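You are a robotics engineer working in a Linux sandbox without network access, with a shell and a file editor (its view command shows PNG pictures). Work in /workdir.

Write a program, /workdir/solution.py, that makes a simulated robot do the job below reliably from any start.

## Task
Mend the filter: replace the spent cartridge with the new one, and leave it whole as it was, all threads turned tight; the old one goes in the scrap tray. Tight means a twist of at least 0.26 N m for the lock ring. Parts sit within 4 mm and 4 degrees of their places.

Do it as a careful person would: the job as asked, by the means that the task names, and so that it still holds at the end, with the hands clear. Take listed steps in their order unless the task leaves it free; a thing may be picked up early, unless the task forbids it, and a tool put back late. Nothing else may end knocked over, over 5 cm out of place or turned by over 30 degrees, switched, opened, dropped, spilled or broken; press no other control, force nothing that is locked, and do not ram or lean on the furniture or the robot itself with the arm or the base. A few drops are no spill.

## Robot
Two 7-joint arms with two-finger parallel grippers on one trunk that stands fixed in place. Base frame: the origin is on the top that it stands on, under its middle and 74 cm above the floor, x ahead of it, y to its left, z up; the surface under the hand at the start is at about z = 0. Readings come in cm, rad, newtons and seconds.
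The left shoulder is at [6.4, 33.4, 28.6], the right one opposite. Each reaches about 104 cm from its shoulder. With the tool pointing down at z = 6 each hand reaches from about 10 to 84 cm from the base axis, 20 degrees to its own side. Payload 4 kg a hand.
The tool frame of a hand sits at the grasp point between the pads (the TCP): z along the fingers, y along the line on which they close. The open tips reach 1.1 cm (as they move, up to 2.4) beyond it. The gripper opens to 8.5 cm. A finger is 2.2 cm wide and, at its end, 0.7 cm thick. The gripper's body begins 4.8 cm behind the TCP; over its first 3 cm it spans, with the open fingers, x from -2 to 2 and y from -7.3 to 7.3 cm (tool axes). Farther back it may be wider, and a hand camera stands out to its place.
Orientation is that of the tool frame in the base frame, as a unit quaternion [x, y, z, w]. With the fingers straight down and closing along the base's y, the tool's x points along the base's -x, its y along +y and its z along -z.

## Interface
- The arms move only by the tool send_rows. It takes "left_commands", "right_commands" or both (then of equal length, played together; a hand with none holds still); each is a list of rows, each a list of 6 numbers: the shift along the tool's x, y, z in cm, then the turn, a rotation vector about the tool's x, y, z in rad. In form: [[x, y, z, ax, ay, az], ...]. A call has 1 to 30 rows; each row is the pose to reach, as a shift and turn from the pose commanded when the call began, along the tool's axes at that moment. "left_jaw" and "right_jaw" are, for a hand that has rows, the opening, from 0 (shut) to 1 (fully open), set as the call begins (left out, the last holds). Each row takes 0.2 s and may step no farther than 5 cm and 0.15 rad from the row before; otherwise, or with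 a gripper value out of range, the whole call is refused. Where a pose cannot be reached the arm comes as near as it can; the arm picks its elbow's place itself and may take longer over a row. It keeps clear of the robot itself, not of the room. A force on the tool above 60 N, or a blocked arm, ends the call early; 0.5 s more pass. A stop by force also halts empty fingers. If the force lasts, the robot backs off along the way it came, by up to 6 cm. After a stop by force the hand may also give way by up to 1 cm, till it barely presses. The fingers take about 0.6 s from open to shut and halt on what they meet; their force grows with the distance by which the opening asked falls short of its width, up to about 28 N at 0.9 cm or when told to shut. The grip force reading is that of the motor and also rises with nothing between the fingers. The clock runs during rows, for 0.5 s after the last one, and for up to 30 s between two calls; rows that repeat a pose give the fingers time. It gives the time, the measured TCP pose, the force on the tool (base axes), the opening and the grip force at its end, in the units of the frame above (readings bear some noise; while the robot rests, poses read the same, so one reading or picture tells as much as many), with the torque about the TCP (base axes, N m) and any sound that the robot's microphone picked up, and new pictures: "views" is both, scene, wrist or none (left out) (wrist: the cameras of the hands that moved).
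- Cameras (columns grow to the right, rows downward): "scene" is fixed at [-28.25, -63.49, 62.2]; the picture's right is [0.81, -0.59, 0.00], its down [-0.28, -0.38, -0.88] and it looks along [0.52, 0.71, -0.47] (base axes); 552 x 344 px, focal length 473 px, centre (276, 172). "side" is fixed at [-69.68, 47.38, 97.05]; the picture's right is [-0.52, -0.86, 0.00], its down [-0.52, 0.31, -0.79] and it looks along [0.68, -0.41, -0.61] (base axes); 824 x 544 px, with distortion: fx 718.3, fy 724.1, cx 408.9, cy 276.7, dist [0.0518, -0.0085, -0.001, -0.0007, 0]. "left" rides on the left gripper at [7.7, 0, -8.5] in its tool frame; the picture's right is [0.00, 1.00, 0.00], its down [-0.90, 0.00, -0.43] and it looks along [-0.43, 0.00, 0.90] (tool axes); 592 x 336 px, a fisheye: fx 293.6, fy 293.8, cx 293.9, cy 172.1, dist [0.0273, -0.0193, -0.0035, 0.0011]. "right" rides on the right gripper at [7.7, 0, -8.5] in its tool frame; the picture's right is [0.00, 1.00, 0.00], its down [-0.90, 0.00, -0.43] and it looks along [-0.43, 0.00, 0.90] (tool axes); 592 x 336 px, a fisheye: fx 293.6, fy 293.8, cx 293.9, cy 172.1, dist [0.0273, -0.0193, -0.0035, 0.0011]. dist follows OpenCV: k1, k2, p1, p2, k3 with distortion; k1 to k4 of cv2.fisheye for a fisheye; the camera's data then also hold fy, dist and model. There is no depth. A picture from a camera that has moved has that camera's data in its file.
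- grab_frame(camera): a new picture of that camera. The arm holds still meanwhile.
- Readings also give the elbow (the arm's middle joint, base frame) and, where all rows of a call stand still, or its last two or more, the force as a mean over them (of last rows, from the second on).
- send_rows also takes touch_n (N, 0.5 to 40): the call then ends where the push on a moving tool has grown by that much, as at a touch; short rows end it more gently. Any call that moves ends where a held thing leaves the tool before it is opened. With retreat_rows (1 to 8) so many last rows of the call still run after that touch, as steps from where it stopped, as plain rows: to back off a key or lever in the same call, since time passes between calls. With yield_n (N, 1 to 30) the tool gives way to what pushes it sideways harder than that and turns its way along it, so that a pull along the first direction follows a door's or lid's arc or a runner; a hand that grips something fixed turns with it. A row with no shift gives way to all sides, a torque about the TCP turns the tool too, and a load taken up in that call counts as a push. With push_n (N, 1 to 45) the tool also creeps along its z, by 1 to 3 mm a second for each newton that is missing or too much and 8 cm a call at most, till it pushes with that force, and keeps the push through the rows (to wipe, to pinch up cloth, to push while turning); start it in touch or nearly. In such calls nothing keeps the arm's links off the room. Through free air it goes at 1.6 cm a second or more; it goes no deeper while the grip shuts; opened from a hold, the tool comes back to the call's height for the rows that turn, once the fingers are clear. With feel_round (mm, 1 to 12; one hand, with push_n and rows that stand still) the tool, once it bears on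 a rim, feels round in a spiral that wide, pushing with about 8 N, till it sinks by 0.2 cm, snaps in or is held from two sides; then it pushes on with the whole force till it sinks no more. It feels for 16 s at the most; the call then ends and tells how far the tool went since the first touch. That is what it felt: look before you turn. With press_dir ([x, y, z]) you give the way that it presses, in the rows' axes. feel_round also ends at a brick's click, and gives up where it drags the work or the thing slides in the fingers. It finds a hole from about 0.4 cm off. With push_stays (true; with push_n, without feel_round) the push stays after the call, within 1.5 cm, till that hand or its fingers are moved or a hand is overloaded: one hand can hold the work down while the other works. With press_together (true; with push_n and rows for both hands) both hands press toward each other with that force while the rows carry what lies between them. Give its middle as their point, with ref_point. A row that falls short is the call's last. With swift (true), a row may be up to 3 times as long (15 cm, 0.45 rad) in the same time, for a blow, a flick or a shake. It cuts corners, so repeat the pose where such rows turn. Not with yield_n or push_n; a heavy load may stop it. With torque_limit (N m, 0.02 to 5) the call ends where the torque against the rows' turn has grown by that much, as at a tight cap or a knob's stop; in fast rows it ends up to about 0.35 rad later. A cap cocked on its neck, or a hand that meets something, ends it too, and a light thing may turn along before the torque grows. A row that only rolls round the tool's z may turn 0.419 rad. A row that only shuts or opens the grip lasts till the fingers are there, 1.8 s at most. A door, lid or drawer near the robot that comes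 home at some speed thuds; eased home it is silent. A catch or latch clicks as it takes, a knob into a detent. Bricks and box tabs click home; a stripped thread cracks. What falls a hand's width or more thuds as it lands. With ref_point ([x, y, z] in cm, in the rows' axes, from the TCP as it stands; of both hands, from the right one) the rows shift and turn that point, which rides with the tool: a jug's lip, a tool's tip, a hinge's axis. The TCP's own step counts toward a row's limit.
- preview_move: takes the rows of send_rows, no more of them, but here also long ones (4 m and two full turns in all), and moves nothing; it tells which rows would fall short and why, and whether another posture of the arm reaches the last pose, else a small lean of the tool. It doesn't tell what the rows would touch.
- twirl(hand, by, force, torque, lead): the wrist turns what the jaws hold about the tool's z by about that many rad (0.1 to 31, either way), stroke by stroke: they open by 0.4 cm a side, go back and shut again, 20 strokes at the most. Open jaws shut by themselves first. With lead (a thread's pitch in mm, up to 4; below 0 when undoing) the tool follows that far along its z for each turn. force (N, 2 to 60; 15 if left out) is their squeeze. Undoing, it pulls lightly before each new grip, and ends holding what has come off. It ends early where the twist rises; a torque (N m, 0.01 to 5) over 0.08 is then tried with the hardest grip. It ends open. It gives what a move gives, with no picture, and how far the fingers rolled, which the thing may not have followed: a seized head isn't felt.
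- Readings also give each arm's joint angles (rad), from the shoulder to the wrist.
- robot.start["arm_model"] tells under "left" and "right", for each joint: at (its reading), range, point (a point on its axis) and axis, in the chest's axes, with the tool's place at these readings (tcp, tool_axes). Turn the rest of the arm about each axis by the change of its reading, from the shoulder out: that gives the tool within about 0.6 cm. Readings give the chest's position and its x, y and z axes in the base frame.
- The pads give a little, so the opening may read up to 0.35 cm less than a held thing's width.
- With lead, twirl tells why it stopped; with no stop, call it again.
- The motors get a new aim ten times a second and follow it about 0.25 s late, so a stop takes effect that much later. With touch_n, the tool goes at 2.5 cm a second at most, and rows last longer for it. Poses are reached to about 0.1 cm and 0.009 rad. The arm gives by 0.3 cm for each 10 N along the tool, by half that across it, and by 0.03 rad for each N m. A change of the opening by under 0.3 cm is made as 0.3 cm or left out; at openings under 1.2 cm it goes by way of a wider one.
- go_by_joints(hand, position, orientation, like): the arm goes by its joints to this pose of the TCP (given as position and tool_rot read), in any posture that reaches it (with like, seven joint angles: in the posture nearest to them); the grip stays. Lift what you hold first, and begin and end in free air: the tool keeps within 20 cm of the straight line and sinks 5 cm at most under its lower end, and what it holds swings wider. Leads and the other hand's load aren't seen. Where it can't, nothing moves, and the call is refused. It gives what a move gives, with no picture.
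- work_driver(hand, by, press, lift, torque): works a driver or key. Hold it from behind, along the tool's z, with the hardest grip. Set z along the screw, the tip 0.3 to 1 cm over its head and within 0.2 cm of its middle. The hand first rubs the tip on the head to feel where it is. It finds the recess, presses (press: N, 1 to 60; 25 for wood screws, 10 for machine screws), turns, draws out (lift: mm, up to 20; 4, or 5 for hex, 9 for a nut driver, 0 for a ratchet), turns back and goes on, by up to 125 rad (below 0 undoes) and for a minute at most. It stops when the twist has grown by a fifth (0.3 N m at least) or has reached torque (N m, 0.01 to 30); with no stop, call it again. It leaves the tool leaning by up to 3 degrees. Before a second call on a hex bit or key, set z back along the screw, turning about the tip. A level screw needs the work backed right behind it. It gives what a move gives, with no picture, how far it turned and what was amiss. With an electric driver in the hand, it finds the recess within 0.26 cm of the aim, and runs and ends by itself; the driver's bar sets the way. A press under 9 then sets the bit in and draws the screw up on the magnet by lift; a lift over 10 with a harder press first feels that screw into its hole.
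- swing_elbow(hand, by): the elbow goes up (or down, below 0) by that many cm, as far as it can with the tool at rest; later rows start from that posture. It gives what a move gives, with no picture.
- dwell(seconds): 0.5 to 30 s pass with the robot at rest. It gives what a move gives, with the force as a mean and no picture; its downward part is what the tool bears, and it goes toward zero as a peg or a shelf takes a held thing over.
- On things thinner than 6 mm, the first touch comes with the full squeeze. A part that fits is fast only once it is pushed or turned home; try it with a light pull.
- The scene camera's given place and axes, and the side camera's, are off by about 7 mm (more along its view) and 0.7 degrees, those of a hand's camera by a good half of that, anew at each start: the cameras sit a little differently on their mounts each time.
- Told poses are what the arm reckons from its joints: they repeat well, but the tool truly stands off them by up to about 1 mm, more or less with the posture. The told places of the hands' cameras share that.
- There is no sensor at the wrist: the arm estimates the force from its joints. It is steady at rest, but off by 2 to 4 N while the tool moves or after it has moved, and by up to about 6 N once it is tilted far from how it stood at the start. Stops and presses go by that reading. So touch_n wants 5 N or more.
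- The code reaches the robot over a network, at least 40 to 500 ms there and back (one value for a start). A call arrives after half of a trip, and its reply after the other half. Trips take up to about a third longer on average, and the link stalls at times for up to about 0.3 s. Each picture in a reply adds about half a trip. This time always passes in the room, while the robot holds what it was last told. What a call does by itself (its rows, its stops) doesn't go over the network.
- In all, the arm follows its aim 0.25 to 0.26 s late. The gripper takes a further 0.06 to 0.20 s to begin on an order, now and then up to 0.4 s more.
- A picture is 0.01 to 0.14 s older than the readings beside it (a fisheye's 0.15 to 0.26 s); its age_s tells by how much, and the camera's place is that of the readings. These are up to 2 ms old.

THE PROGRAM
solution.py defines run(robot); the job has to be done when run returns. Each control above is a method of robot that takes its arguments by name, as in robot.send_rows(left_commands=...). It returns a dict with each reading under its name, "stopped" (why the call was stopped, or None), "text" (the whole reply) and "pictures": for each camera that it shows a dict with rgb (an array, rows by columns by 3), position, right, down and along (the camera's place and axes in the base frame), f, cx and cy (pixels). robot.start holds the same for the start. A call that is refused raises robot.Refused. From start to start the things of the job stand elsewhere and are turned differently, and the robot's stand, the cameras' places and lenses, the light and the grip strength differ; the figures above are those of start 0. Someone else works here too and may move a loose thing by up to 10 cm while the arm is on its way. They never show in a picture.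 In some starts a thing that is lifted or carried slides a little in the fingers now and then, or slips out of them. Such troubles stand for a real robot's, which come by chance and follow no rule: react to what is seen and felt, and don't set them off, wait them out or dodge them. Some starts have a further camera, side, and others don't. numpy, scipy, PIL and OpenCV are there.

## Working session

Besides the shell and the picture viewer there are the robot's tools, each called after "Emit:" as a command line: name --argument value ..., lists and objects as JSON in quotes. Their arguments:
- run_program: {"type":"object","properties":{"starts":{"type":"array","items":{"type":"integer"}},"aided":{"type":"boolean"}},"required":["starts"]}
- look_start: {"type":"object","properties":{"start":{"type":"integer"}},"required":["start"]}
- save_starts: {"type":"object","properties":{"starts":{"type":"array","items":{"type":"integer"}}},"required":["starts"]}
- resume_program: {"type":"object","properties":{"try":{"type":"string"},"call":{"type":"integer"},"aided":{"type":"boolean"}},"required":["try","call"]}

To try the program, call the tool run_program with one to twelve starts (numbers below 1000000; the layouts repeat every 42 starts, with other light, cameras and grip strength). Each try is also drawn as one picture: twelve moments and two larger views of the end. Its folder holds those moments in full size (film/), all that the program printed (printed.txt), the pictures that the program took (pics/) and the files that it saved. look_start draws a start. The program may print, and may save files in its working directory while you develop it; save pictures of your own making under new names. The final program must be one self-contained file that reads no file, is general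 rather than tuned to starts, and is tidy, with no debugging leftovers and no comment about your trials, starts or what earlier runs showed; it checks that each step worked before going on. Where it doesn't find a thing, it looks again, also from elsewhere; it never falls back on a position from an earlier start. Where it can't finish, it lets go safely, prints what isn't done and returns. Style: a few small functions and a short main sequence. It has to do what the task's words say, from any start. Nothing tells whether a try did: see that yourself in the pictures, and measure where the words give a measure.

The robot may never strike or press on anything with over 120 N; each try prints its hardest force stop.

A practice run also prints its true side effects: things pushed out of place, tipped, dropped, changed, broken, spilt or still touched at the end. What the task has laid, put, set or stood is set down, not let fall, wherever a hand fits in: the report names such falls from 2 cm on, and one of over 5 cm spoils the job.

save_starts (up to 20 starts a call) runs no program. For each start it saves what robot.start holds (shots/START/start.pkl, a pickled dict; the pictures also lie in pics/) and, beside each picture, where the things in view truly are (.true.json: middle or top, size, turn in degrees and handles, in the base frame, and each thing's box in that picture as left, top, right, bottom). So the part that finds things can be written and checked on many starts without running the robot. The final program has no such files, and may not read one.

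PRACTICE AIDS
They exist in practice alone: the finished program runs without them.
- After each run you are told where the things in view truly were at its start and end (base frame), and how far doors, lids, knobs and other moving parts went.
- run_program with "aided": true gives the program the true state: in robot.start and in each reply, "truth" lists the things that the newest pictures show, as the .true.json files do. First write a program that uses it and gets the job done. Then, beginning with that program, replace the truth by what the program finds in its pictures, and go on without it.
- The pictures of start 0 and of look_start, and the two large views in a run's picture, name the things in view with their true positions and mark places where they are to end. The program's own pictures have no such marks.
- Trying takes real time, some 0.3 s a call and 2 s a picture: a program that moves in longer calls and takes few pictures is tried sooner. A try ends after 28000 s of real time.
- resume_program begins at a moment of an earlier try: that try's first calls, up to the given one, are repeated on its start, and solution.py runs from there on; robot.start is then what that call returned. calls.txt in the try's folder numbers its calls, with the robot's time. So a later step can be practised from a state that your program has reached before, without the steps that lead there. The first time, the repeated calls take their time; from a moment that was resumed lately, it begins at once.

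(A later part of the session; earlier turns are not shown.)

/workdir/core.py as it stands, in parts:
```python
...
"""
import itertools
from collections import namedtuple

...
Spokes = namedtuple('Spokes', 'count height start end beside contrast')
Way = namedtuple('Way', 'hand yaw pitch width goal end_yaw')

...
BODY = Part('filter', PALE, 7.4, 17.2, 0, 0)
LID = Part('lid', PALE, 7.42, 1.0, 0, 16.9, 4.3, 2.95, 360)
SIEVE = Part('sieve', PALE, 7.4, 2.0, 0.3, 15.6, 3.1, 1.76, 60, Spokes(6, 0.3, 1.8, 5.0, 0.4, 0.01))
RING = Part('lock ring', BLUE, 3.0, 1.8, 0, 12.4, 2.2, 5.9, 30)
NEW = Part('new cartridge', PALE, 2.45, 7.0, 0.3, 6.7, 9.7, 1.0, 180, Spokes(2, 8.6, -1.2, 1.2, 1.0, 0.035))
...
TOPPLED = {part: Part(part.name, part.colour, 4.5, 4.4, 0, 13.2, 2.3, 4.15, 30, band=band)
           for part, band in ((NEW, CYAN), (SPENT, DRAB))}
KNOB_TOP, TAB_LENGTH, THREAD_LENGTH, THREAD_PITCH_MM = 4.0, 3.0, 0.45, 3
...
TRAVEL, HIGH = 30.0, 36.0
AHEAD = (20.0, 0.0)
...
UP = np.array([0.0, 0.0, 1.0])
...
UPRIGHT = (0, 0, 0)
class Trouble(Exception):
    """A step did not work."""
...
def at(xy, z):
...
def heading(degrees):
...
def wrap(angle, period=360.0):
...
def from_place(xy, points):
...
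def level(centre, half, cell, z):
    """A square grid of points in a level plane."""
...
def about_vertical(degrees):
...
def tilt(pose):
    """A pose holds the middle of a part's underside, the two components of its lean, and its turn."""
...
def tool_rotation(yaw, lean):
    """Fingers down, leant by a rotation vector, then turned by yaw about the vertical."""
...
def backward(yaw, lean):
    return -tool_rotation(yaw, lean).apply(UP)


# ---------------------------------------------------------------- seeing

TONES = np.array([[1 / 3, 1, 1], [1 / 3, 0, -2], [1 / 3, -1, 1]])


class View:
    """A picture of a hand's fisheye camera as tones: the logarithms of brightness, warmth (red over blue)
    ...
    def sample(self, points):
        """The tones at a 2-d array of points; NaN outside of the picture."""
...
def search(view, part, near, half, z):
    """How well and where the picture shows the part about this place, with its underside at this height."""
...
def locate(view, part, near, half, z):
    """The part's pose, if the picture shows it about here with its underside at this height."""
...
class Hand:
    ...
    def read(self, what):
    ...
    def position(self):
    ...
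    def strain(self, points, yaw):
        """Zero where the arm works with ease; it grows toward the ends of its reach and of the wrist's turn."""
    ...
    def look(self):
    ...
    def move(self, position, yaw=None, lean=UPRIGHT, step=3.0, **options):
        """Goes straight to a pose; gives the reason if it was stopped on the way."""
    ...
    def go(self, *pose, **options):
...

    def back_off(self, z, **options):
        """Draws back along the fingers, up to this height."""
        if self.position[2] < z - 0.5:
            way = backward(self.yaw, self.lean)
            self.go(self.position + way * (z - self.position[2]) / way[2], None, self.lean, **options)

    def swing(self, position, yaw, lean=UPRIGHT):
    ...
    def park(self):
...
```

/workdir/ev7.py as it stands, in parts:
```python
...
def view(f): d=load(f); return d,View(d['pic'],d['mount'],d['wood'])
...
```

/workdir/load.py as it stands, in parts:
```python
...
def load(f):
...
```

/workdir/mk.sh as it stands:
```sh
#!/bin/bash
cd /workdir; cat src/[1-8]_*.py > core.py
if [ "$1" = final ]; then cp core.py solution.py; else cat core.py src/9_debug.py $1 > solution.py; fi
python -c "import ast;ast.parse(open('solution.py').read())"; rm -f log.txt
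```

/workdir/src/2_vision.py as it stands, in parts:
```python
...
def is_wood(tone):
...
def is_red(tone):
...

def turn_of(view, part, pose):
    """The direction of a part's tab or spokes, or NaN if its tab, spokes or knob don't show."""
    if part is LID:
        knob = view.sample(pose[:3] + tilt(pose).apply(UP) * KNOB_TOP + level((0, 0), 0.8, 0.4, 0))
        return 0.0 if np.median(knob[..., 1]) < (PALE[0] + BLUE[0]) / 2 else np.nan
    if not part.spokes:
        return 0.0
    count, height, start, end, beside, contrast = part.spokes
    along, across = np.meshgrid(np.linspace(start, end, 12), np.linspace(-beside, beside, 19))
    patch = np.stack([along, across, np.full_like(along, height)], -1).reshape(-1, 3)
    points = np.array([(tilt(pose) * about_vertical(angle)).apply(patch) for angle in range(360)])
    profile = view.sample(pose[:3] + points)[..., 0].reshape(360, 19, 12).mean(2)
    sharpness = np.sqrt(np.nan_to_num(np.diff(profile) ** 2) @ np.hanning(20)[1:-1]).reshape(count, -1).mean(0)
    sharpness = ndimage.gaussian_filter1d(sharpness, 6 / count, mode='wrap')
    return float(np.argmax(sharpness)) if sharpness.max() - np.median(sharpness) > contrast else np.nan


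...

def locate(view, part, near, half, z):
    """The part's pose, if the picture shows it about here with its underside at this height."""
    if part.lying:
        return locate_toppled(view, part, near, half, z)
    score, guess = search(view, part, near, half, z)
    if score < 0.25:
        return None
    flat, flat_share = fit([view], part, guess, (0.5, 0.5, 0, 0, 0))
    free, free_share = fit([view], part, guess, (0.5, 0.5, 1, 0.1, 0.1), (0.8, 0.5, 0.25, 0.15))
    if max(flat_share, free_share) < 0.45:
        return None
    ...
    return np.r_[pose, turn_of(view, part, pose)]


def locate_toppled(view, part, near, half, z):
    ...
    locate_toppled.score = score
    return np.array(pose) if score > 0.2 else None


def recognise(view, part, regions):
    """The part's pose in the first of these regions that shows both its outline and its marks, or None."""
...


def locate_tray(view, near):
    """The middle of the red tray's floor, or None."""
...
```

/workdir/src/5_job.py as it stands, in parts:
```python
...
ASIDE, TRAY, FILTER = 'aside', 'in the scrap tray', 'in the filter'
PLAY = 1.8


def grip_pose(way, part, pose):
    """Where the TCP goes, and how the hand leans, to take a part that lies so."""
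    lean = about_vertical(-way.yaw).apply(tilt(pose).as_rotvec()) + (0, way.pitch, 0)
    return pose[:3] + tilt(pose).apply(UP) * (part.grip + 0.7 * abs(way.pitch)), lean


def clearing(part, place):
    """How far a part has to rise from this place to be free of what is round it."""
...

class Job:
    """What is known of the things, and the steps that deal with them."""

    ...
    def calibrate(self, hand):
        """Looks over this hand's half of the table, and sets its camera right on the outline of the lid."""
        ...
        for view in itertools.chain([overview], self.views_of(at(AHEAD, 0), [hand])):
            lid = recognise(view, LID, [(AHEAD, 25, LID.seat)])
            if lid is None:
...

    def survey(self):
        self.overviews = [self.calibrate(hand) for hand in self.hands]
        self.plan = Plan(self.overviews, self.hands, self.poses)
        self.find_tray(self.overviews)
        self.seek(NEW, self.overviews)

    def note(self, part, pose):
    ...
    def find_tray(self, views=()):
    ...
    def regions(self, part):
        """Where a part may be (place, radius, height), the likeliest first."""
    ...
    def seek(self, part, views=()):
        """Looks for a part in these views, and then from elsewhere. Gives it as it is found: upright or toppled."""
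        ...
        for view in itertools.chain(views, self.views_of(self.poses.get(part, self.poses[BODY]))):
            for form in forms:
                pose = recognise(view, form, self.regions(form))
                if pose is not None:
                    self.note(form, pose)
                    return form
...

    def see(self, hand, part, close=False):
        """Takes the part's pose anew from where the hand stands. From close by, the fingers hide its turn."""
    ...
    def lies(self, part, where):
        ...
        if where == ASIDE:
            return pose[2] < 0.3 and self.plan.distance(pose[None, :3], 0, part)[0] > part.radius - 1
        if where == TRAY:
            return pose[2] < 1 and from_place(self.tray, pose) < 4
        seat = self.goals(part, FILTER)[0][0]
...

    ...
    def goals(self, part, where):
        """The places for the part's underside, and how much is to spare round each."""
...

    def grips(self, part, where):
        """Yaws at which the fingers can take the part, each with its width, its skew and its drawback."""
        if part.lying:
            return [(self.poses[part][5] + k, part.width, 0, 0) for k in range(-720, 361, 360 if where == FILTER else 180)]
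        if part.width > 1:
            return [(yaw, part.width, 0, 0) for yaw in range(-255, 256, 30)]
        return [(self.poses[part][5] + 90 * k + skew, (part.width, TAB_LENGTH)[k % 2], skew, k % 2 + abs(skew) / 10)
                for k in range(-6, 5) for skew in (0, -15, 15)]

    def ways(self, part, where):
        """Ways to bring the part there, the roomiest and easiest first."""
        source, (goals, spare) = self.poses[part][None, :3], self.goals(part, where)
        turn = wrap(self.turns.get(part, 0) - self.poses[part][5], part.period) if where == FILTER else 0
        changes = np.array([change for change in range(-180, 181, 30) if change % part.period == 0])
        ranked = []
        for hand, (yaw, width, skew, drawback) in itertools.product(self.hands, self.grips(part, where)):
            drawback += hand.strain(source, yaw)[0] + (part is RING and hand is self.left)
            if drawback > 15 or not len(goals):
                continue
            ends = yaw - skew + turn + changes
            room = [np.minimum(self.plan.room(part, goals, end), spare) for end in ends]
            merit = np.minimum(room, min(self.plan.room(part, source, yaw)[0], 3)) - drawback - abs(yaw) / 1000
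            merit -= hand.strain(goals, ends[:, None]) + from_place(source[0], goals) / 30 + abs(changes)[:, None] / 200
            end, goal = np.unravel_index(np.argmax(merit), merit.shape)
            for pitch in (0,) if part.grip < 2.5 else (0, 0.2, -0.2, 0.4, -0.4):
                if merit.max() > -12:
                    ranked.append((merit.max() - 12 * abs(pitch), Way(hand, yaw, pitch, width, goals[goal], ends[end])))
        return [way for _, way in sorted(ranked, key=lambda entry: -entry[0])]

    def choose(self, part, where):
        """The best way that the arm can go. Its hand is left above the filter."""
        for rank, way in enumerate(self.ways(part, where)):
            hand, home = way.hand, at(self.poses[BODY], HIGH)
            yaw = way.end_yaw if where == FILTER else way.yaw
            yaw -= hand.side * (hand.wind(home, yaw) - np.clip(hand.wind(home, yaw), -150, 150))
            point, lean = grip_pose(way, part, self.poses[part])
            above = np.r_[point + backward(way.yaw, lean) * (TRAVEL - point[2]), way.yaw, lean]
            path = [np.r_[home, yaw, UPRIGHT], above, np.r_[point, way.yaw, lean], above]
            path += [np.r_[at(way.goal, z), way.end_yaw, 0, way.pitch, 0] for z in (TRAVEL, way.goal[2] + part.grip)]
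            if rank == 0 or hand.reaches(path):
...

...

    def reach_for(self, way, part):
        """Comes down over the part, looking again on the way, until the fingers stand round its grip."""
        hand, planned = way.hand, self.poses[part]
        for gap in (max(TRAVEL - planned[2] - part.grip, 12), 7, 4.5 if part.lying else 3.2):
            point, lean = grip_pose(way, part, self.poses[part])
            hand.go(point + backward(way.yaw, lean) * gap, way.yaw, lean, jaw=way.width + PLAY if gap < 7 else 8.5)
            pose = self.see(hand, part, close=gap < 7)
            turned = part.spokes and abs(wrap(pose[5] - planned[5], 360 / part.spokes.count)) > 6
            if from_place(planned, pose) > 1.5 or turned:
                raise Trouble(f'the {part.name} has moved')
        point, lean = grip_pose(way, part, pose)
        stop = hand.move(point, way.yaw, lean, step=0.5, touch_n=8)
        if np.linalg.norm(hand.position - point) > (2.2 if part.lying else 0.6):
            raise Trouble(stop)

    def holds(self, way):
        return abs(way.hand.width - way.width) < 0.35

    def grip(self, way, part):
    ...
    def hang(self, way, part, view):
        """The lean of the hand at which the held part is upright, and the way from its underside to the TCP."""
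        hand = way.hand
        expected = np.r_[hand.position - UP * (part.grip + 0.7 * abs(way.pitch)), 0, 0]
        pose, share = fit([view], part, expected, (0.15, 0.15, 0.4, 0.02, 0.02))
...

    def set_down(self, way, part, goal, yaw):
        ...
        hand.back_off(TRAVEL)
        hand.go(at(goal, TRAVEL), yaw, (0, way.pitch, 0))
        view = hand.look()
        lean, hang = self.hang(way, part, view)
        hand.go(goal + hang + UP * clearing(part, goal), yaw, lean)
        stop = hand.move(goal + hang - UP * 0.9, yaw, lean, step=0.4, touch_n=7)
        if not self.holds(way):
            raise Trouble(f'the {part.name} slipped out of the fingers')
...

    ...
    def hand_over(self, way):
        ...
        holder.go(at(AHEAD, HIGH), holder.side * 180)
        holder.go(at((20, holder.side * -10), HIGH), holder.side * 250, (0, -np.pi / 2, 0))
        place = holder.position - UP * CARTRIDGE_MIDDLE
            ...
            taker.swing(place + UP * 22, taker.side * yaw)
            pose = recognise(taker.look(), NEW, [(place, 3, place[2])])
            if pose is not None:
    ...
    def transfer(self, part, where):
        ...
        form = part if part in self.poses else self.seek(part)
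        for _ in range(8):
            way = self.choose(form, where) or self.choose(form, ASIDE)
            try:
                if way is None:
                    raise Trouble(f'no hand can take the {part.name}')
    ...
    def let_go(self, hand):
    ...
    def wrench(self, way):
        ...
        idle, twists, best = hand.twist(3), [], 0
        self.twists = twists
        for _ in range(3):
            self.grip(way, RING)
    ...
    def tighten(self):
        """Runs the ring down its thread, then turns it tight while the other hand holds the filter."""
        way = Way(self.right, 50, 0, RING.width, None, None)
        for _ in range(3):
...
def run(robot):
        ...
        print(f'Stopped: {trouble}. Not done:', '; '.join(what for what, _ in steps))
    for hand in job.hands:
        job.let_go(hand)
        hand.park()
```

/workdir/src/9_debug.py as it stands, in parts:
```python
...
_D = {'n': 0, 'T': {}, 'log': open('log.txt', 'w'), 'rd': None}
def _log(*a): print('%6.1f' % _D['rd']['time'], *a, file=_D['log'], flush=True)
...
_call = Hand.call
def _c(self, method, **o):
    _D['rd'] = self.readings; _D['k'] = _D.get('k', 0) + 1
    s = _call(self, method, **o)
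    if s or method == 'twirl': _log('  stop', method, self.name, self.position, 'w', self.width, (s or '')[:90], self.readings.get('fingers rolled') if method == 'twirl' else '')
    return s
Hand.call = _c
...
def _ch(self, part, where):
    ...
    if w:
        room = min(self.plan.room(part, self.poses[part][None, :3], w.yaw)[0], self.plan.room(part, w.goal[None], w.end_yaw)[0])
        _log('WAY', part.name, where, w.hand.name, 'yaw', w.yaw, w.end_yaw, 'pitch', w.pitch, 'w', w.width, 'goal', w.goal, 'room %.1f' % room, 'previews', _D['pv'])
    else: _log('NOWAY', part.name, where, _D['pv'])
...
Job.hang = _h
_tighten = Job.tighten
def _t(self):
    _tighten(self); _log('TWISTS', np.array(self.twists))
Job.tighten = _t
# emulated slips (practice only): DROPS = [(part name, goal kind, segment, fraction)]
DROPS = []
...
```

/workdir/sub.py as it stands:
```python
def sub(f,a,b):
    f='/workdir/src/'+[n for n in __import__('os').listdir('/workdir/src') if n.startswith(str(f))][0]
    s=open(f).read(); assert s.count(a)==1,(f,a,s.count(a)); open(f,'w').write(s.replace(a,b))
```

View /workdir/v/a.png

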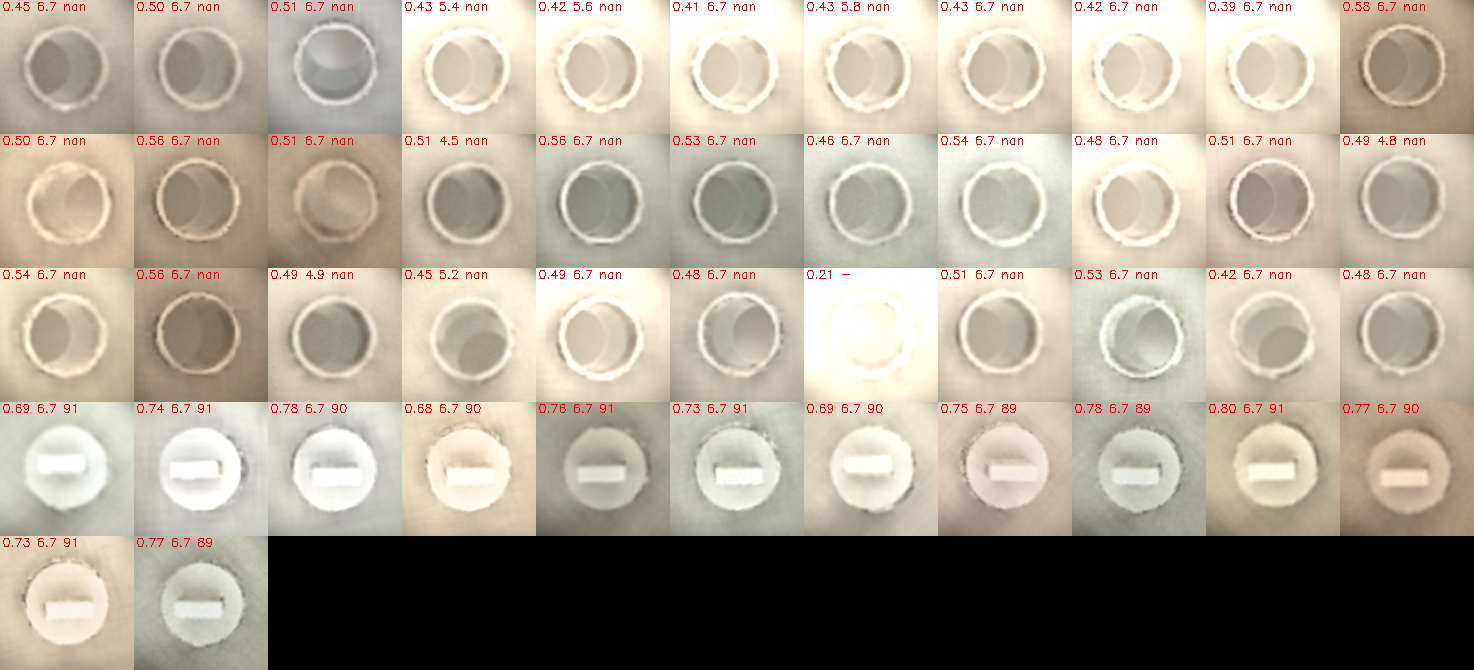

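```bash
cd /workdir; cat > ev9.py <<'EOF'
from data import *
pos=[];neg=[]
for f in sorted(glob.glob('runs/03[0-5]*/v*viewsof*pkl')+glob.glob('runs/03[0-5]*/v*aim*pkl')+glob.glob('runs/03[0-5]*/v00[17]*pkl')):
    d=load(f); 
    if d['wood'] is None: continue
    v=View(d['pic'],d['mount'],d['wood']); T=d['T']; b=T.get('water filter')
    if not b: continue
    body=at(b['centre'],0)+heading(b['yaw']+90)*1.5
    t=T.get('new cartridge'); c=np.array(t['centre'])-UP*4.3 if t else np.array([99,99,99.])
    for reg in [((12,-10),20,0),(body,6,6.7),(body,6,12.1)]:
        p=locate(v,NEW,*reg)
        if p is None or np.isnan(p[5]): continue
        rings=np.array([[heading(a)*r+UP*7 for a in range(0,360,10)] for r in (1.0,1.4,1.8,2.2)])
        L=np.nanmedian(v.sample(p[:3]+tilt(p).apply(rings.reshape(-1,3)).reshape(4,-1,3))[...,0],1)
        good=np.linalg.norm(p[:3]-c)<1.0 and t['tilt']<10
        (pos if good else neg).append((search(v,NEW,*reg)[0],L[3]-L[1],L[3]-L[2],L[2]-L[0],reg[2],np.linalg.norm(p[:3]-c),*p[:3],f[5:-4]))
A=np.array([x[:4] for x in pos]); print(len(A)); print(np.percentile(A,[0,2,10,50,90,98,100],axis=0).T)
for x in neg:
    if x[5]>2.5: print(np.array(x[:9],float),x[9])
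EOF
time python ev9.py
```

```text
150
[[ 0.33  0.37  0.51  0.87  0.92  0.92  0.93]
 [-0.04 -0.02  0.    0.04  0.08  0.09  0.1 ]
 [-0.08 -0.05 -0.03 -0.    0.02  0.03  0.03]
 [ 0.    0.01  0.02  0.09  0.15  0.17  0.21]]
[ 0.36  0.32  0.21  0.19 12.1  14.53 20.53  1.29  8.49] 030_start2/v042_left_viewsof_x
[ 0.32 -0.22 -0.07 -0.32  0.   12.15 23.39  3.4  -5.3 ] 030_start2/v061_left_aim_sie
[ 0.32 -0.17 -0.09 -0.37  0.   12.55 17.71  1.76 -5.73] 030_start28/v062_right_aim_sie
[ 0.33 -0.13 -0.09 -0.32  0.   12.45 17.79  1.82 -5.63] 030_start28/v067_right_aim_sie
[ 0.35 -0.05 -0.05 -0.02 12.1  28.11 23.01  5.9  12.1 ] 030_start3/v018_right_viewsof_x
[ 0.31 -0.02  0.01 -0.05 12.1  23.32 17.28  0.09 13.67] 030_start3/v040_left_viewsof_x
[ 0.4  -0.05 -0.01 -0.06 12.1  30.81 10.65  1.83 12.1 ] 030_start7/v041_left_viewsof_x
[ 0.54  0.2   0.2  -0.02  6.7  30.32 16.2   2.82  6.7 ] 030_start7/v044_left_viewsof_x
[ 0.43  0.2   0.22 -0.03 12.1  30.83 15.84  3.32  7.11] 030_start7/v044_left_viewsof_x
[ 0.54  0.17  0.09  0.12  0.   34.96 19.18  8.14  0.  ] 030_start7/v050_left_viewsof_x
[ 0.47  0.39  0.3   0.18  6.7  30.31 16.25  2.81  6.7 ] 030_start7/v050_left_viewsof_x
[ 0.4   0.03  0.06  0.03 12.1  27.48 13.84 -2.3  12.1 ] 030_start7/v050_left_viewsof_x
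[ 0.35 -0.13 -0.04 -0.27  0.   11.84 18.14  2.19 -5.01] 032_start1/v056_right_aim_sie
[ 0.42  0.03 -0.14  0.23 12.1  13.38 16.92 -0.44  9.98] 032_start14/v042_left_viewsof_x
[ 0.43 -0.1  -0.03 -0.07 12.1   6.86 16.02  6.45 12.6 ] 032_start14/v049_right_aim_loc
[ 0.31 -0.26 -0.07 -0.36  0.   12.34 18.14  3.3  -5.54] 032_start14/v061_left_aim_sie
[ 0.48  0.32  0.25  0.1   6.7  16.44 16.49  2.88  6.7 ] 032_start21/v042_left_viewsof_x
[ 0.46  0.3   0.18  0.18 12.1  15.73 14.41  1.39  9.33] 032_start21/v042_left_viewsof_x
[ 0.31 -0.24 -0.03 -0.32  0.   13.38 18.81  2.45 -6.48] 032_start21/v061_right_aim_sie
[ 0.4   0.05 -0.01  0.13 12.1   2.72 14.65  3.13  8.69] 032_start35/v044_left_aim_loc
[ 0.34 -0.14 -0.07 -0.25  0.   11.88 17.33  4.19 -5.08] 032_start4/v056_left_aim_sie
[ 0.55  0.18  0.16  0.07  6.7  19.1  17.55  2.49  4.61] 035_start1/v040_right_viewsof_x
[ 0.69  0.18  0.16  0.08  0.   16.03 16.26 -0.03  2.75] 035_start1/v043_right_viewsof_x
[ 0.59  0.34  0.3   0.1   6.7  19.57 16.41  3.22  6.7 ] 035_start1/v048_right_viewsof_x
[ 0.32  0.22  0.02  0.22 12.1  22.53 17.49  5.34  8.81] 035_start1/v050_right_viewsof_x
[ 0.29  0.23  0.13  0.12 12.1  21.01 17.46  4.27  6.88] 035_start1/v054_right_viewsof_x
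[ 0.54  0.21  0.2   0.07  6.7  18.71 16.77  2.5   4.98] 035_start1/v056_right_viewsof_x
[ 0.71  0.16  0.13  0.09  0.   16.21 16.87 -0.32  2.48] 035_start1/v059_right_viewsof_x
[ 0.56  0.32  0.31  0.08  6.7  19.51 16.46  3.11  6.7 ] 035_start1/v064_right_viewsof_x
[ 0.35  0.23  0.    0.24 12.1  21.36 15.79  5.    8.72] 035_start1/v064_right_viewsof_x
[ 0.55  0.33  0.3   0.09  6.7  19.51 16.33  3.21  6.7 ] 035_start1/v072_right_viewsof_x
[ 0.35 -0.13 -0.02 -0.28  0.   11.69 17.99  2.17 -4.87] 035_start1/v103_right_aim_sie
[ 0.61  0.14  0.12  0.03  0.   19.04 21.17 -0.34  2.45] 035_start3/v039_right_viewsof_x
[ 0.68 -0.01 -0.01 -0.    0.   19.81 18.45  5.36  0.  ] 035_start4/v050_left_viewsof_x
[ 0.54  0.22  0.23 -0.01  6.7  18.51 16.24  2.74  6.7 ] 035_start4/v050_left_viewsof_x
[ 0.41  0.18  0.17  0.   12.1  17.19 15.1   0.88  7.73] 035_start4/v050_left_viewsof_x
[ 0.59  0.15  0.19 -0.05  6.7  18.61 16.3   2.9   6.7 ] 035_start4/v065_right_viewsof_x
[ 0.36  0.15  0.21 -0.07 12.1  18.07 14.72  2.82  7.44] 035_start4/v065_right_viewsof_x
[ 0.33 -0.16 -0.06 -0.29  0.   11.94 17.12  4.25 -5.16] 035_start4/v084_left_aim_sie
[ 0.52  0.26  0.05  0.22  6.7  11.91 16.81  1.73  6.7 ] 035_start6/v052_right_viewsof_x
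[ 0.29  0.18  0.08  0.21 12.1  12.35 18.5   1.69  6.7 ] 035_start6/v052_right_viewsof_x
real	3m43.177s
user	3m38.106s
sys	0m3.067s
```

```bash
cd /workdir; cat > src/3_plan.py <<'EOF'


# ---------------------------------------------------------------- room on the table

CELL, LAYERS = 0.5, (0, 5, 12)
TABLE = level((15, 0), 42, CELL, 0)


def clearance(bare):
    """How far each cell of the table lies within a large bare area."""
    labels, _ = ndimage.label(ndimage.binary_closing(bare, np.ones((2, 2))))
    large = (np.bincount(labels.ravel()) * CELL ** 2 > 300)[labels] & (labels > 0)
    return (ndimage.distance_transform_edt(large) - ndimage.distance_transform_edt(~large)) * CELL


def hand_shape(opening):
    """Points on the outside of a hand in its tool frame: fingertips, knuckles, camera and wrist."""
    half = [(x, opening / 2 + 0.7, 1.5) for x in (1.1, -1.1)]
    half += [(x, y, -4.5) for x in (2, -2) for y in (0, opening / 2 + 3)]
    half += [(0, 7.3, -6.5), (9.8, 0, -6.5), (8.5, 2.5, -6.5)]
    half += [(x, y, z) for x, y in ((4.6, 4.6), (0, 7.3), (-4.6, 4.6), (-6.3, 0)) for z in (-8.5, -16)]
    return np.array(sorted({(x, y * side, z) for x, y, z in half for side in (1, -1)}))


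class Plan:
    """The table from above: how far it is to the nearest thing that reaches up to each of three heights.
    The parts count by their known poses, all else by where two pictures show no table."""

    def __init__(self, views, hands, poses):
        self.poses = poses
        bare = np.where(TABLE[..., 1] < 0, *(is_wood(view.sample(TABLE)) for view in views))
        layers = [clearance(bare)]
        for part in (BODY, NEW):
            bare |= from_place(poses[part], TABLE) < part.radius + 3
        for z in LAYERS[1:]:
            behind = np.array([view.sample(TABLE + UP * z) for view in views])
            bare |= (is_wood(behind) | is_red(behind)).any(0)
            layers.append(clearance(bare))
        self.free = np.array(layers)
        self.block((0, 0), 7.0)
        for hand in hands:
            self.block(hand.shoulder, 9.5)

    def block(self, xy, radius):
        self.free = np.minimum(self.free, from_place(xy, TABLE) - radius)

    def distance(self, points, but):
        """How far it is from each point to the nearest thing at its height, other than this part."""
        x, y, z = np.moveaxis(points - TABLE[0, 0], -1, 0)
        gaps = [np.where(z < pose[2] + part.edge + 0.7, from_place(pose, points) - part.radius, np.inf)
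                for part, pose in self.poses.items() if part.name != but.name]
        cells = [np.digitize(z, LAYERS[1:]), x / CELL, y / CELL]
        return np.min(gaps + [ndimage.map_coordinates(self.free, cells, order=1, cval=-9)], 0)

    def spots(self, part):
        """Where the part could be laid, and how much is to spare round it."""
        points = TABLE[::2, ::2].reshape(-1, 3)
        spare = self.distance(points, part) - max(part.radius, 4.5)
        return points[spare > 0.5], spare[spare > 0.5]

    def room(self, part, places, yaw, lean, opening):
        """How far the hand stays from other things when it holds the part at these places."""
        shape = tool_rotation(yaw, lean).apply(hand_shape(opening)) + UP * grip_height(part, lean)
        return np.where(places[:, 2] > 5, np.inf, self.distance(places[:, None] + shape, part).min(1))
EOF
cat > e1.py <<'EOF'
from sub import sub
sub(1,"Way = namedtuple('Way', 'hand yaw pitch width goal end_yaw')","Way = namedtuple('Way', 'hand yaw lean width opening goal end_yaw')")
sub(1,'''    return -tool_rotation(yaw, lean).apply(UP)
''','''    return -tool_rotation(yaw, lean).apply(UP)


def grip_height(part, lean):
    """A leaning hand grips higher, so that its lower fingertip stays clear."""
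    return part.grip + 2 * abs(lean[0]) + 0.7 * abs(lean[1])
''')
sub(2,'''    count, height, start, end, beside, contrast = part.spokes
''','''    if part == NEW and is_hollow(view, pose):
        return np.nan
    count, height, start, end, beside, contrast = part.spokes
''')
sub(2,'''def turn_of(view, part, pose):''','''def is_hollow(view, pose):
    """Tells the filter's empty neck, with its bright rim, from the top of the new cartridge."""
    circles = [tilt(pose).apply([heading(a) * radius + UP * NEW.edge for a in range(0, 360, 10)]) for radius in (1.4, 2.2)]
    inner, rim = np.median(view.sample(pose[:3] + circles)[..., 0], 1)
    return rim - inner > 0.12


def turn_of(view, part, pose):''')
sub(2,'''def locate(view, part, near, half, z):''','''def locate(view, part, near, half, z, least_score=0.25):''')
sub(2,"    if score < 0.25:\n","    if score < least_score:\n")
sub(2,"if score > 0.2 else None","if score > 0.35 else None")
s=open('src/2_vision.py').read()
a=s.index('def recognise'); b=s.index('def locate_tray')
s=s[:a]+'''def recognise(view, part, near, half, z):
    """The part's pose, if the picture clearly shows both its outline and its marks."""
    pose = locate(view, part, near, half, z, 0.45)
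    return pose if pose is not None and np.isfinite(pose[5]) and abs(pose[2] - z) < 3 else None


'''+s[b:]
open('src/2_vision.py','w').write(s)
sub(4,'''    def back_off(self, z, **options):
        """Draws back along the fingers, up to this height."""
        if self.position[2] < z - 0.5:
            way = backward(self.yaw, self.lean)
            self.go(self.position + way * (z - self.position[2]) / way[2], None, self.lean, **options)
''','''    def back_off(self, z):
        """Draws back along the fingers, up to this height or at least clear of the things on the table."""
        if self.position[2] < z - 0.5:
            way = backward(self.yaw, self.lean)
            stop = self.move(self.position + way * (z - self.position[2]) / max(way[2], 0.7), None, self.lean)
            if stop and self.position[2] < min(z, TRAVEL) - 3:
                raise Trouble(stop)
''')
sub(5,'''    lean = about_vertical(-way.yaw).apply(tilt(pose).as_rotvec()) + (0, way.pitch, 0)
    return pose[:3] + tilt(pose).apply(UP) * (part.grip + 0.7 * abs(way.pitch)), lean
''','''    lean = about_vertical(-way.yaw).apply(tilt(pose).as_rotvec()) + way.lean
    return pose[:3] + tilt(pose).apply(UP) * grip_height(part, way.lean), lean
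''')
sub(5,"recognise(view, LID, [(AHEAD, 25, LID.seat)])","recognise(view, LID, AHEAD, 25, LID.seat)")
sub(5,"recognise(taker.look(), NEW, [(place, 3, place[2])])","recognise(taker.look(), NEW, place, 3, place[2])")
sub(5,'''        self.overviews = [self.calibrate(hand) for hand in self.hands]
        self.plan = Plan(self.overviews, self.hands, self.poses)
        self.find_tray(self.overviews)
        self.seek(NEW, self.overviews)
''','''        overviews = [self.calibrate(hand) for hand in self.hands]
        self.find_tray(overviews)
        self.seek(NEW, overviews)
        self.plan = Plan(overviews, self.hands, self.poses)
''')
sub(5,'''            for form in forms:
                pose = recognise(view, form, self.regions(form))
                if pose is not None:
''','''            for form, region in ((form, region) for form in forms for region in self.regions(form)):
                pose = recognise(view, form, *region)
                if pose is not None and (part is BODY or pose[2] > 5 or from_place(self.poses[BODY], pose) > BODY.radius):
''')
sub(5,"self.plan.distance(pose[None, :3], 0, part)[0] > part.radius - 1","self.plan.distance(pose[None, :3], part)[0] > part.radius - 1")
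sub(5,"from_place(self.tray, pose) < 4","from_place(self.tray, pose) < (2.5 if part.lying else 4)")
s=open('src/5_job.py').read()
a=s.index('    def grips('); b=s.index('    def choose(')
s=s[:a]+'''    def grips(self, part, where):
        """Yaws at which the fingers can take the part, each with the width, the skew and the drawback of that grip."""
        turn = self.poses[part][5]
        if part.lying:
            return [(turn + k, part.width, 0, 0) for k in range(-720, 361, 360 if where == FILTER else 180)]
        if part in TOPPLED:
            return ([(turn + k + skew, part.width, skew, abs(skew) / 10) for k in range(-540, 361, 180) for skew in range(-45, 46, 15)]
                    + [(turn + k, TAB_LENGTH, 0, 1) for k in range(-450, 271, 180)])
        return [(yaw, part.width, 0, 0) for yaw in range(-255, 256, 30)]

    def leans(self, part):
        if part is RING and self.poses[RING][2] > 5:
            return [UPRIGHT]
        return [(roll, pitch, 0) for roll in (LEANS if part.lying else [0]) for pitch in LEANS]

    def ways(self, part, where):
        """Ways to bring the part there, the roomiest and easiest first."""
        source, (goals, spare) = self.poses[part][None, :3], self.goals(part, where)
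        turn = wrap(self.turns.get(part, 0) - self.poses[part][5], part.period) if where == FILTER else 0
        changes = np.array([change for change in range(-180, 181, 30) if change % part.period == 0])
        room_at_goals = functools.cache(lambda *hold: np.minimum(self.plan.room(part, goals, *hold), spare))
        ranked = []
        for hand, (yaw, width, skew, drawback), lean in itertools.product(self.hands, self.grips(part, where), self.leans(part)):
            drawback += hand.strain(source, yaw)[0] + (part is RING and hand is self.left)
            if drawback > 15 or not len(goals):
                continue
            opening, ends = width + PLAY + abs(skew) / 25, yaw - skew + turn + changes
            room = np.array([room_at_goals(round(end) % 360, lean, width + PLAY) for end in ends])
            merit = worth(room) + worth(self.plan.room(part, source, yaw, lean, opening)[0]) - hand.strain(goals, ends[:, None])
            merit -= from_place(source[0], goals) / 30 + abs(changes)[:, None] / 200 + abs(yaw) / 1000
            end, goal = np.unravel_index(np.argmax(merit), merit.shape)
            ranked.append((merit.max() - drawback - 12 * np.linalg.norm(lean),
                           Way(hand, yaw, lean, width, opening, goals[goal], ends[end])))
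        return [way for merit, way in sorted(ranked, key=lambda entry: -entry[0]) if merit > -60]

'''+s[b:]
a=s.index('    def reach_for('); b=s.index('    def holds(')
s=s[:a]+'''    def reach_for(self, way, part):
        """Comes down over the part, looking again on the way, until the fingers stand round its grip."""
        hand, planned = way.hand, self.poses[part]
        point, lean = grip_pose(way, part, planned)
        hand.go(point + backward(way.yaw, lean) * max(TRAVEL - point[2], 12), way.yaw, lean, jaw=8.5)
        for gap in (7, 0) if part.lying else (7, 3.2, 0):
            pose = self.see(hand, part, close=gap == 0)
            turned = part.spokes and abs(wrap(pose[5] - planned[5], 360 / part.spokes.count)) > 6
            if from_place(planned, pose) > 1.5 or turned:
                raise Trouble(f'the {part.name} has moved')
            point, lean = grip_pose(way, part, pose)
            point += backward(way.yaw, lean) * gap
            stop = hand.move(point, way.yaw, lean, jaw=8.5 if gap == 7 else way.opening,
                             step=2 if gap else 0.5, touch_n=12 if gap else 8)
            if np.linalg.norm(hand.position - point) > (2.2 if part.lying else 0.6):
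                raise Trouble(stop or f'the {part.name} is out of reach')

'''+s[b:]
open('src/5_job.py','w').write(s)
sub(1,"import itertools\n","import functools\nimport itertools\n")
sub(5,"PLAY = 1.8\n","PLAY = 1.8\nLEANS = (0, 0.2, -0.2, 0.4, -0.4)\n")
sub(5,'''class Job:''','''def worth(room):
    """What so much room round the hand is worth: little beyond 3 cm, and a lack of it weighs heavily."""
    return np.minimum(room, 3) + 3 * np.minimum(room - 0.5, 0)


class Job:''')
sub(5,"way.end_yaw, 0, way.pitch, 0] for z in","way.end_yaw, way.lean] for z in")
sub(5,"hand.position - UP * (part.grip + 0.7 * abs(way.pitch)), 0, 0]","hand.position - UP * grip_height(part, way.lean), 0, 0]")
sub(5,"hand.go(at(goal, TRAVEL), yaw, (0, way.pitch, 0))\n        view = hand.look()\n        lean, hang = self.hang(way, part, view)","hand.go(at(goal, TRAVEL), yaw, way.lean)\n        lean, hang = self.hang(way, part, hand.look())")
sub(5,'''        hand.go(goal + hang + UP * clearing(part, goal), yaw, lean)
        stop = hand.move(goal + hang - UP * 0.9, yaw, lean, step=0.4, touch_n=7)
''','''        stop = (hand.move(goal + hang + UP * clearing(part, goal), yaw, lean, step=2, touch_n=12)
                or hand.move(goal + hang - UP * 0.9, yaw, lean, step=0.4, touch_n=7))
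''')
sub(5,"holder.side * 250, (0, -np.pi / 2, 0))","holder.side * 250, (0, way.lean[1] - np.pi / 2, 0))")
sub(5,"way = Way(self.right, 50, 0, RING.width, None, None)","way = Way(self.right, 50, UPRIGHT, RING.width, RING.width + PLAY, None, None)")
sub(5,"        self.twists = twists\n","")
sub(5,'''        for _ in range(8):
            way = self.choose''','''        for _ in range(8):
            if where != FILTER and self.lies(form, where):
                return
            way = self.choose''')
sub(5,'''    for hand in job.hands:
        job.let_go(hand)
        hand.park()
''','''    for hand in job.hands:
        with contextlib.suppress(Trouble):
            job.let_go(hand)
            hand.park()
''')
sub(1,"import functools\n","import contextlib\nimport functools\n")
sub(9,"min(self.plan.room(part, self.poses[part][None, :3], w.yaw)[0], self.plan.room(part, w.goal[None], w.end_yaw)[0])","min(self.plan.room(part, self.poses[part][None, :3], w.yaw, w.lean, w.opening)[0], self.plan.room(part, w.goal[None], w.end_yaw, w.lean, w.opening)[0])")
sub(9,"'pitch', w.pitch,","'pitch', '0' if not any(w.lean) else '%g,%g' % w.lean[:2],")
sub(9,"UP * (part.grip + 0.7 * abs(way.pitch))","UP * grip_height(part, way.lean)")
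sub(9,'''_tighten = Job.tighten
def _t(self):
    _tighten(self); _log('TWISTS', np.array(self.twists))
Job.tighten = _t
''','''_wrench = Job.wrench
def _t(self, way):
    _D['tw'] = []; best = _wrench(self, way); _log('TWISTS', '%.2f' % best, np.array(_D.pop('tw'))); return best
Job.wrench = _t
''')
sub(9,"    s = _call(self, method, **o)\n","    s = _call(self, method, **o)\n    if 'tw' in _D: _D['tw'].append(self.read('torque')[2])\n")
EOF
python e1.py; ./mk.sh; cat > pl.py <<'EOF'
from data import *
class R: pass
def mkjob(run):
    r=R(); r.start={'chest position':[0,0,28.57],'arm_model':{k:{'point':[[0,0,0],[6.3,33.4*s,0]]} for k,s in (('left',1),('right',-1))}}
    job=Job(r); F=sorted(glob.glob(run+'/v*pkl')); M={}
    for f in F[:40]:
        d=pickle.load(open(f,'rb')); M[d['hand']]=(d['mount'],d['wood'])
    ov=[]
    for h in ('right','left'):
        d=load([f for f in F if h in f][0]); ov.append(View(d['pic'],*M[h]))
        if h=='right': T=d['T']
    job.note(LID,np.r_[T['filter lid']['centre'][:2],LID.seat,0,0,0]); job.find_tray(ov); job.seek(NEW,ov); job.plan=Plan(ov,job.hands,job.poses)
    return job
def show(job,part,where,n=3):
    t=time.time(); W=job.ways(part,where); t=time.time()-t
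    for w in W[:n]: print('   ',part.name[:3],w.hand.name,'%.0f %.0f'%(w.yaw,w.end_yaw),w.lean[:2],w.width,w.goal,'room %.1f %.1f'%(job.plan.room(part,job.poses[part][None,:3],w.yaw,w.lean,w.opening)[0],job.plan.room(part,w.goal[None],w.end_yaw,w.lean,w.opening)[0]),len(W),'%.1fs'%t)
    return W[0]
if __name__=='__main__':
  for run in sorted(glob.glob('runs/032*')):
    job=mkjob(run); print(run,job.poses[NEW]); b=job.poses[BODY]
    for part in (LID,SIEVE,RING):
        job.poses[part]=np.r_[b[:2],part.seat,0,0,0]; w=show(job,part,ASIDE,1); job.poses[part][:3]=w.goal
    job.turns[NEW]=90; show(job,NEW,FILTER,2)
    if run.endswith('6'):
        job.poses[NEW]=np.r_[15.5,-6.5,0,0,0,126]; show(job,NEW,FILTER,4)
        job.poses[NEW]=np.r_[15.5,-9,0,0,0,10]; show(job,TOPPLED[NEW],FILTER,4); show(job,TOPPLED[NEW],ASIDE,4)
EOF
python pl.py
```

```text
runs/032_start1 [  5.22 -11.71   0.     0.     0.   146.  ]
    lid left -15 -15 (0, 0) 2.95 [ 18. -15.   0.] room inf 4.1 110 0.1s
    sie right -15 -15 (0, 0) 1.76 [34. 19.  0.] room inf 3.9 110 0.0s
    loc right 15 45 (0, 0) 5.9 [ 0. 16.  0.] room inf 2.3 22 0.0s
    new left 146 90 (0, -0.2) 1.0 [16.5  3.   6.7] room 1.4 inf 150 0.0s
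    new left 146 90 (0, -0.4) 1.0 [16.5  3.   6.7] room 2.7 inf 150 0.0s
runs/032_start14 [ 21.52 -13.43   0.     0.     0.   106.  ]
    lid left 45 45 (0, 0) 2.95 [34. 27.  0.] room inf 4.3 110 0.0s
    sie left -15 -15 (0, 0) 1.76 [  9. -14.   0.] room inf 2.5 110 0.0s
    loc right 15 45 (0, 0) 5.9 [-1. 17.  0.] room inf 2.7 22 0.0s
    new left 106 90 (0, 0) 1.0 [16.5  3.   6.7] room 4.0 inf 145 0.0s
    new left 16 0 (0, 0) 3.0 [16.5  3.   6.7] room 2.5 inf 145 0.0s
runs/032_start21 [ 8.01 -9.63  0.    0.    0.   45.  ]
    lid left -15 -15 (0, 0) 2.95 [ 22. -14.   0.] room inf 4.2 110 0.1s
    sie right -15 -15 (0, 0) 1.76 [34. 19.  0.] room inf 4.2 110 0.0s
    loc right 15 45 (0, 0) 5.9 [-1. 17.  0.] room inf 2.8 22 0.0s
    new left 135 180 (0, -0.2) 3.0 [16.5  3.   6.7] room 1.1 inf 145 0.0s
    new left 135 180 (0, -0.4) 3.0 [16.5  3.   6.7] room 2.0 inf 145 0.0s
runs/032_start3 [ 17.02 -18.85   0.     0.     0.   111.  ]
    lid right -15 -15 (0, 0) 2.95 [39. 19.  0.] room inf 4.4 110 0.1s
    sie left -15 -15 (0, 0) 1.76 [ 30. -24.   0.] room inf 4.2 110 0.0s
    loc right -135 -135 (0, 0) 5.9 [ 7. 14.  0.] room inf 2.9 22 0.0s
    new left 111 90 (0, 0) 1.0 [21.5  3.   6.7] room 2.3 inf 145 0.0s
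    new left 201 180 (0, 0) 3.0 [21.5  3.   6.7] room 2.3 inf 145 0.0s
runs/032_start35 [  0.56 -16.46   0.     0.     0.   137.  ]
    lid left -15 -15 (0, 0) 2.95 [ 22. -14.   0.] room inf 4.2 110 0.0s
    sie right 15 15 (0, 0) 1.76 [ 0. 16.  0.] room inf 2.1 110 0.0s
    loc right -75 -75 (0, 0) 5.9 [ 32. -28.   0.] room inf 1.9 22 0.0s
    new left -43 90 (0, 0) 1.0 [16.5  3.   6.7] room 2.3 inf 145 0.0s
    new left 47 0 (0, 0) 3.0 [16.5  3.   6.7] room 2.3 inf 145 0.0s
runs/032_start4 [  9.42 -13.5    0.     0.     0.    34.  ]
    lid left -15 -15 (0, 0) 2.95 [ 23. -14.   0.] room inf 4.4 110 0.1s
    sie left 45 45 (0, 0) 1.76 [34. 27.  0.] room inf 4.8 110 0.0s
    loc right 15 45 (0, 0) 5.9 [-1. 16.  0.] room inf 2.4 22 0.0s
    new left 34 90 (0, 0) 1.0 [16.5  3.   6.7] room 2.2 inf 150 0.0s
    new left 124 180 (0, 0) 3.0 [16.5  3.   6.7] room 3.2 inf 150 0.0s
runs/032_start6 [ 14.18 -14.77   0.     0.     0.   152.  ]
    lid left -15 -15 (0, 0) 2.95 [ 24. -25.   0.] room inf 2.6 110 0.0s
    sie right -45 -45 (0, 0) 1.76 [-1. 16.  0.] room inf 2.2 110 0.0s
    loc right -135 -135 (0, 0) 5.9 [ 39. -27.   0.] room inf 3.2 22 0.0s
    new left 152 90 (0, 0) 1.0 [16.5  3.   6.7] room 3.5 inf 150 0.0s
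    new left -28 90 (0, 0) 1.0 [16.5  3.   6.7] room 3.5 inf 150 0.0s
    new left 96 90 (0, 0) 1.0 [16.5  3.   6.7] room 0.2 inf 145 0.0s
    new left 96 90 (0, -0.2) 1.0 [16.5  3.   6.7] room 0.6 inf 145 0.0s
    new left 81 90 (0, 0) 1.0 [16.5  3.   6.7] room 0.2 inf 145 0.0s
    new left 111 90 (0, -0.2) 1.0 [16.5  3.   6.7] room -0.0 inf 145 0.0s
    new right 10 0 (0.2, -0.2) 4.15 [16.5  3.  25. ] room -0.4 inf 50 0.0s
    new left 10 0 (0.2, -0.2) 4.15 [16.5  3.  25. ] room -0.4 inf 50 0.0s
    new right 10 0 (0.2, -0.4) 4.15 [16.5  3.  25. ] room -0.0 inf 50 0.0s
    new left 10 0 (0.2, -0.4) 4.15 [16.5  3.  25. ] room -0.0 inf 50 0.0s
    new left 10 -20 (0.2, -0.2) 4.15 [  2. -15.   0.] room -0.4 2.3 100 0.2s
    new left 190 160 (-0.2, 0.2) 4.15 [  2. -15.   0.] room -0.4 2.3 100 0.2s
    new right 10 10 (0.2, -0.2) 4.15 [ 22. -11.   0.] room -0.4 1.6 100 0.2s
    new left 10 -20 (0.2, -0.4) 4.15 [  3. -16.   0.] room -0.0 2.3 100 0.2s
runs/032_start7 [  4.51 -23.3    0.     0.     0.    92.  ]
    lid left -15 -15 (0, 0) 2.95 [ 16. -15.   0.] room inf 3.6 110 0.1s
    sie right -15 -15 (0, 0) 1.76 [34. 23.  0.] room inf 5.5 110 0.0s
    loc right 15 45 (0, 0) 5.9 [ 0. 16.  0.] room inf 2.3 22 0.0s
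    new left -58 90 (0, -0.4) 1.0 [16.5  3.   6.7] room -1.5 inf 70 0.0s
    new left -73 90 (0, -0.4) 1.0 [16.5  3.   6.7] room -1.7 inf 70 0.0s
```

```bash
cd /workdir; cat > x.py <<'EOF'
PLANS = {3: [('lid', False, 2, 0.25), ('new', True, 1, 0.9), ('lock', True, 2, 0.75)],
 6: [('sieve', False, 2, 0.3), ('new', True, 2, 0.5), ('lid', True, 2, 0.5)],
 4: [('lock', False, 1, 0.5), ('spent', False, 2, 0.05), ('new', True, 2, 0.35), ('sieve', True, 2, 0.8)],
 8: [('lock', False, 2, 0.4), ('new', True, 2, 0.85), ('lock', True, 3, 0.1)],
 10: [('lid', False, 1, 0.5), ('sieve', False, 2, 0.05), ('new', True, 3, 0.05), ('lid', True, 2, 0.75)],
 11: [('sieve', False, 2, 0.55), ('lock', False, 2, 0.8), ('new', True, 2, 0.1), ('lock', True, 2, 0.2)]}
EOF
./mk.sh x.py
```

```text
(no output)
```

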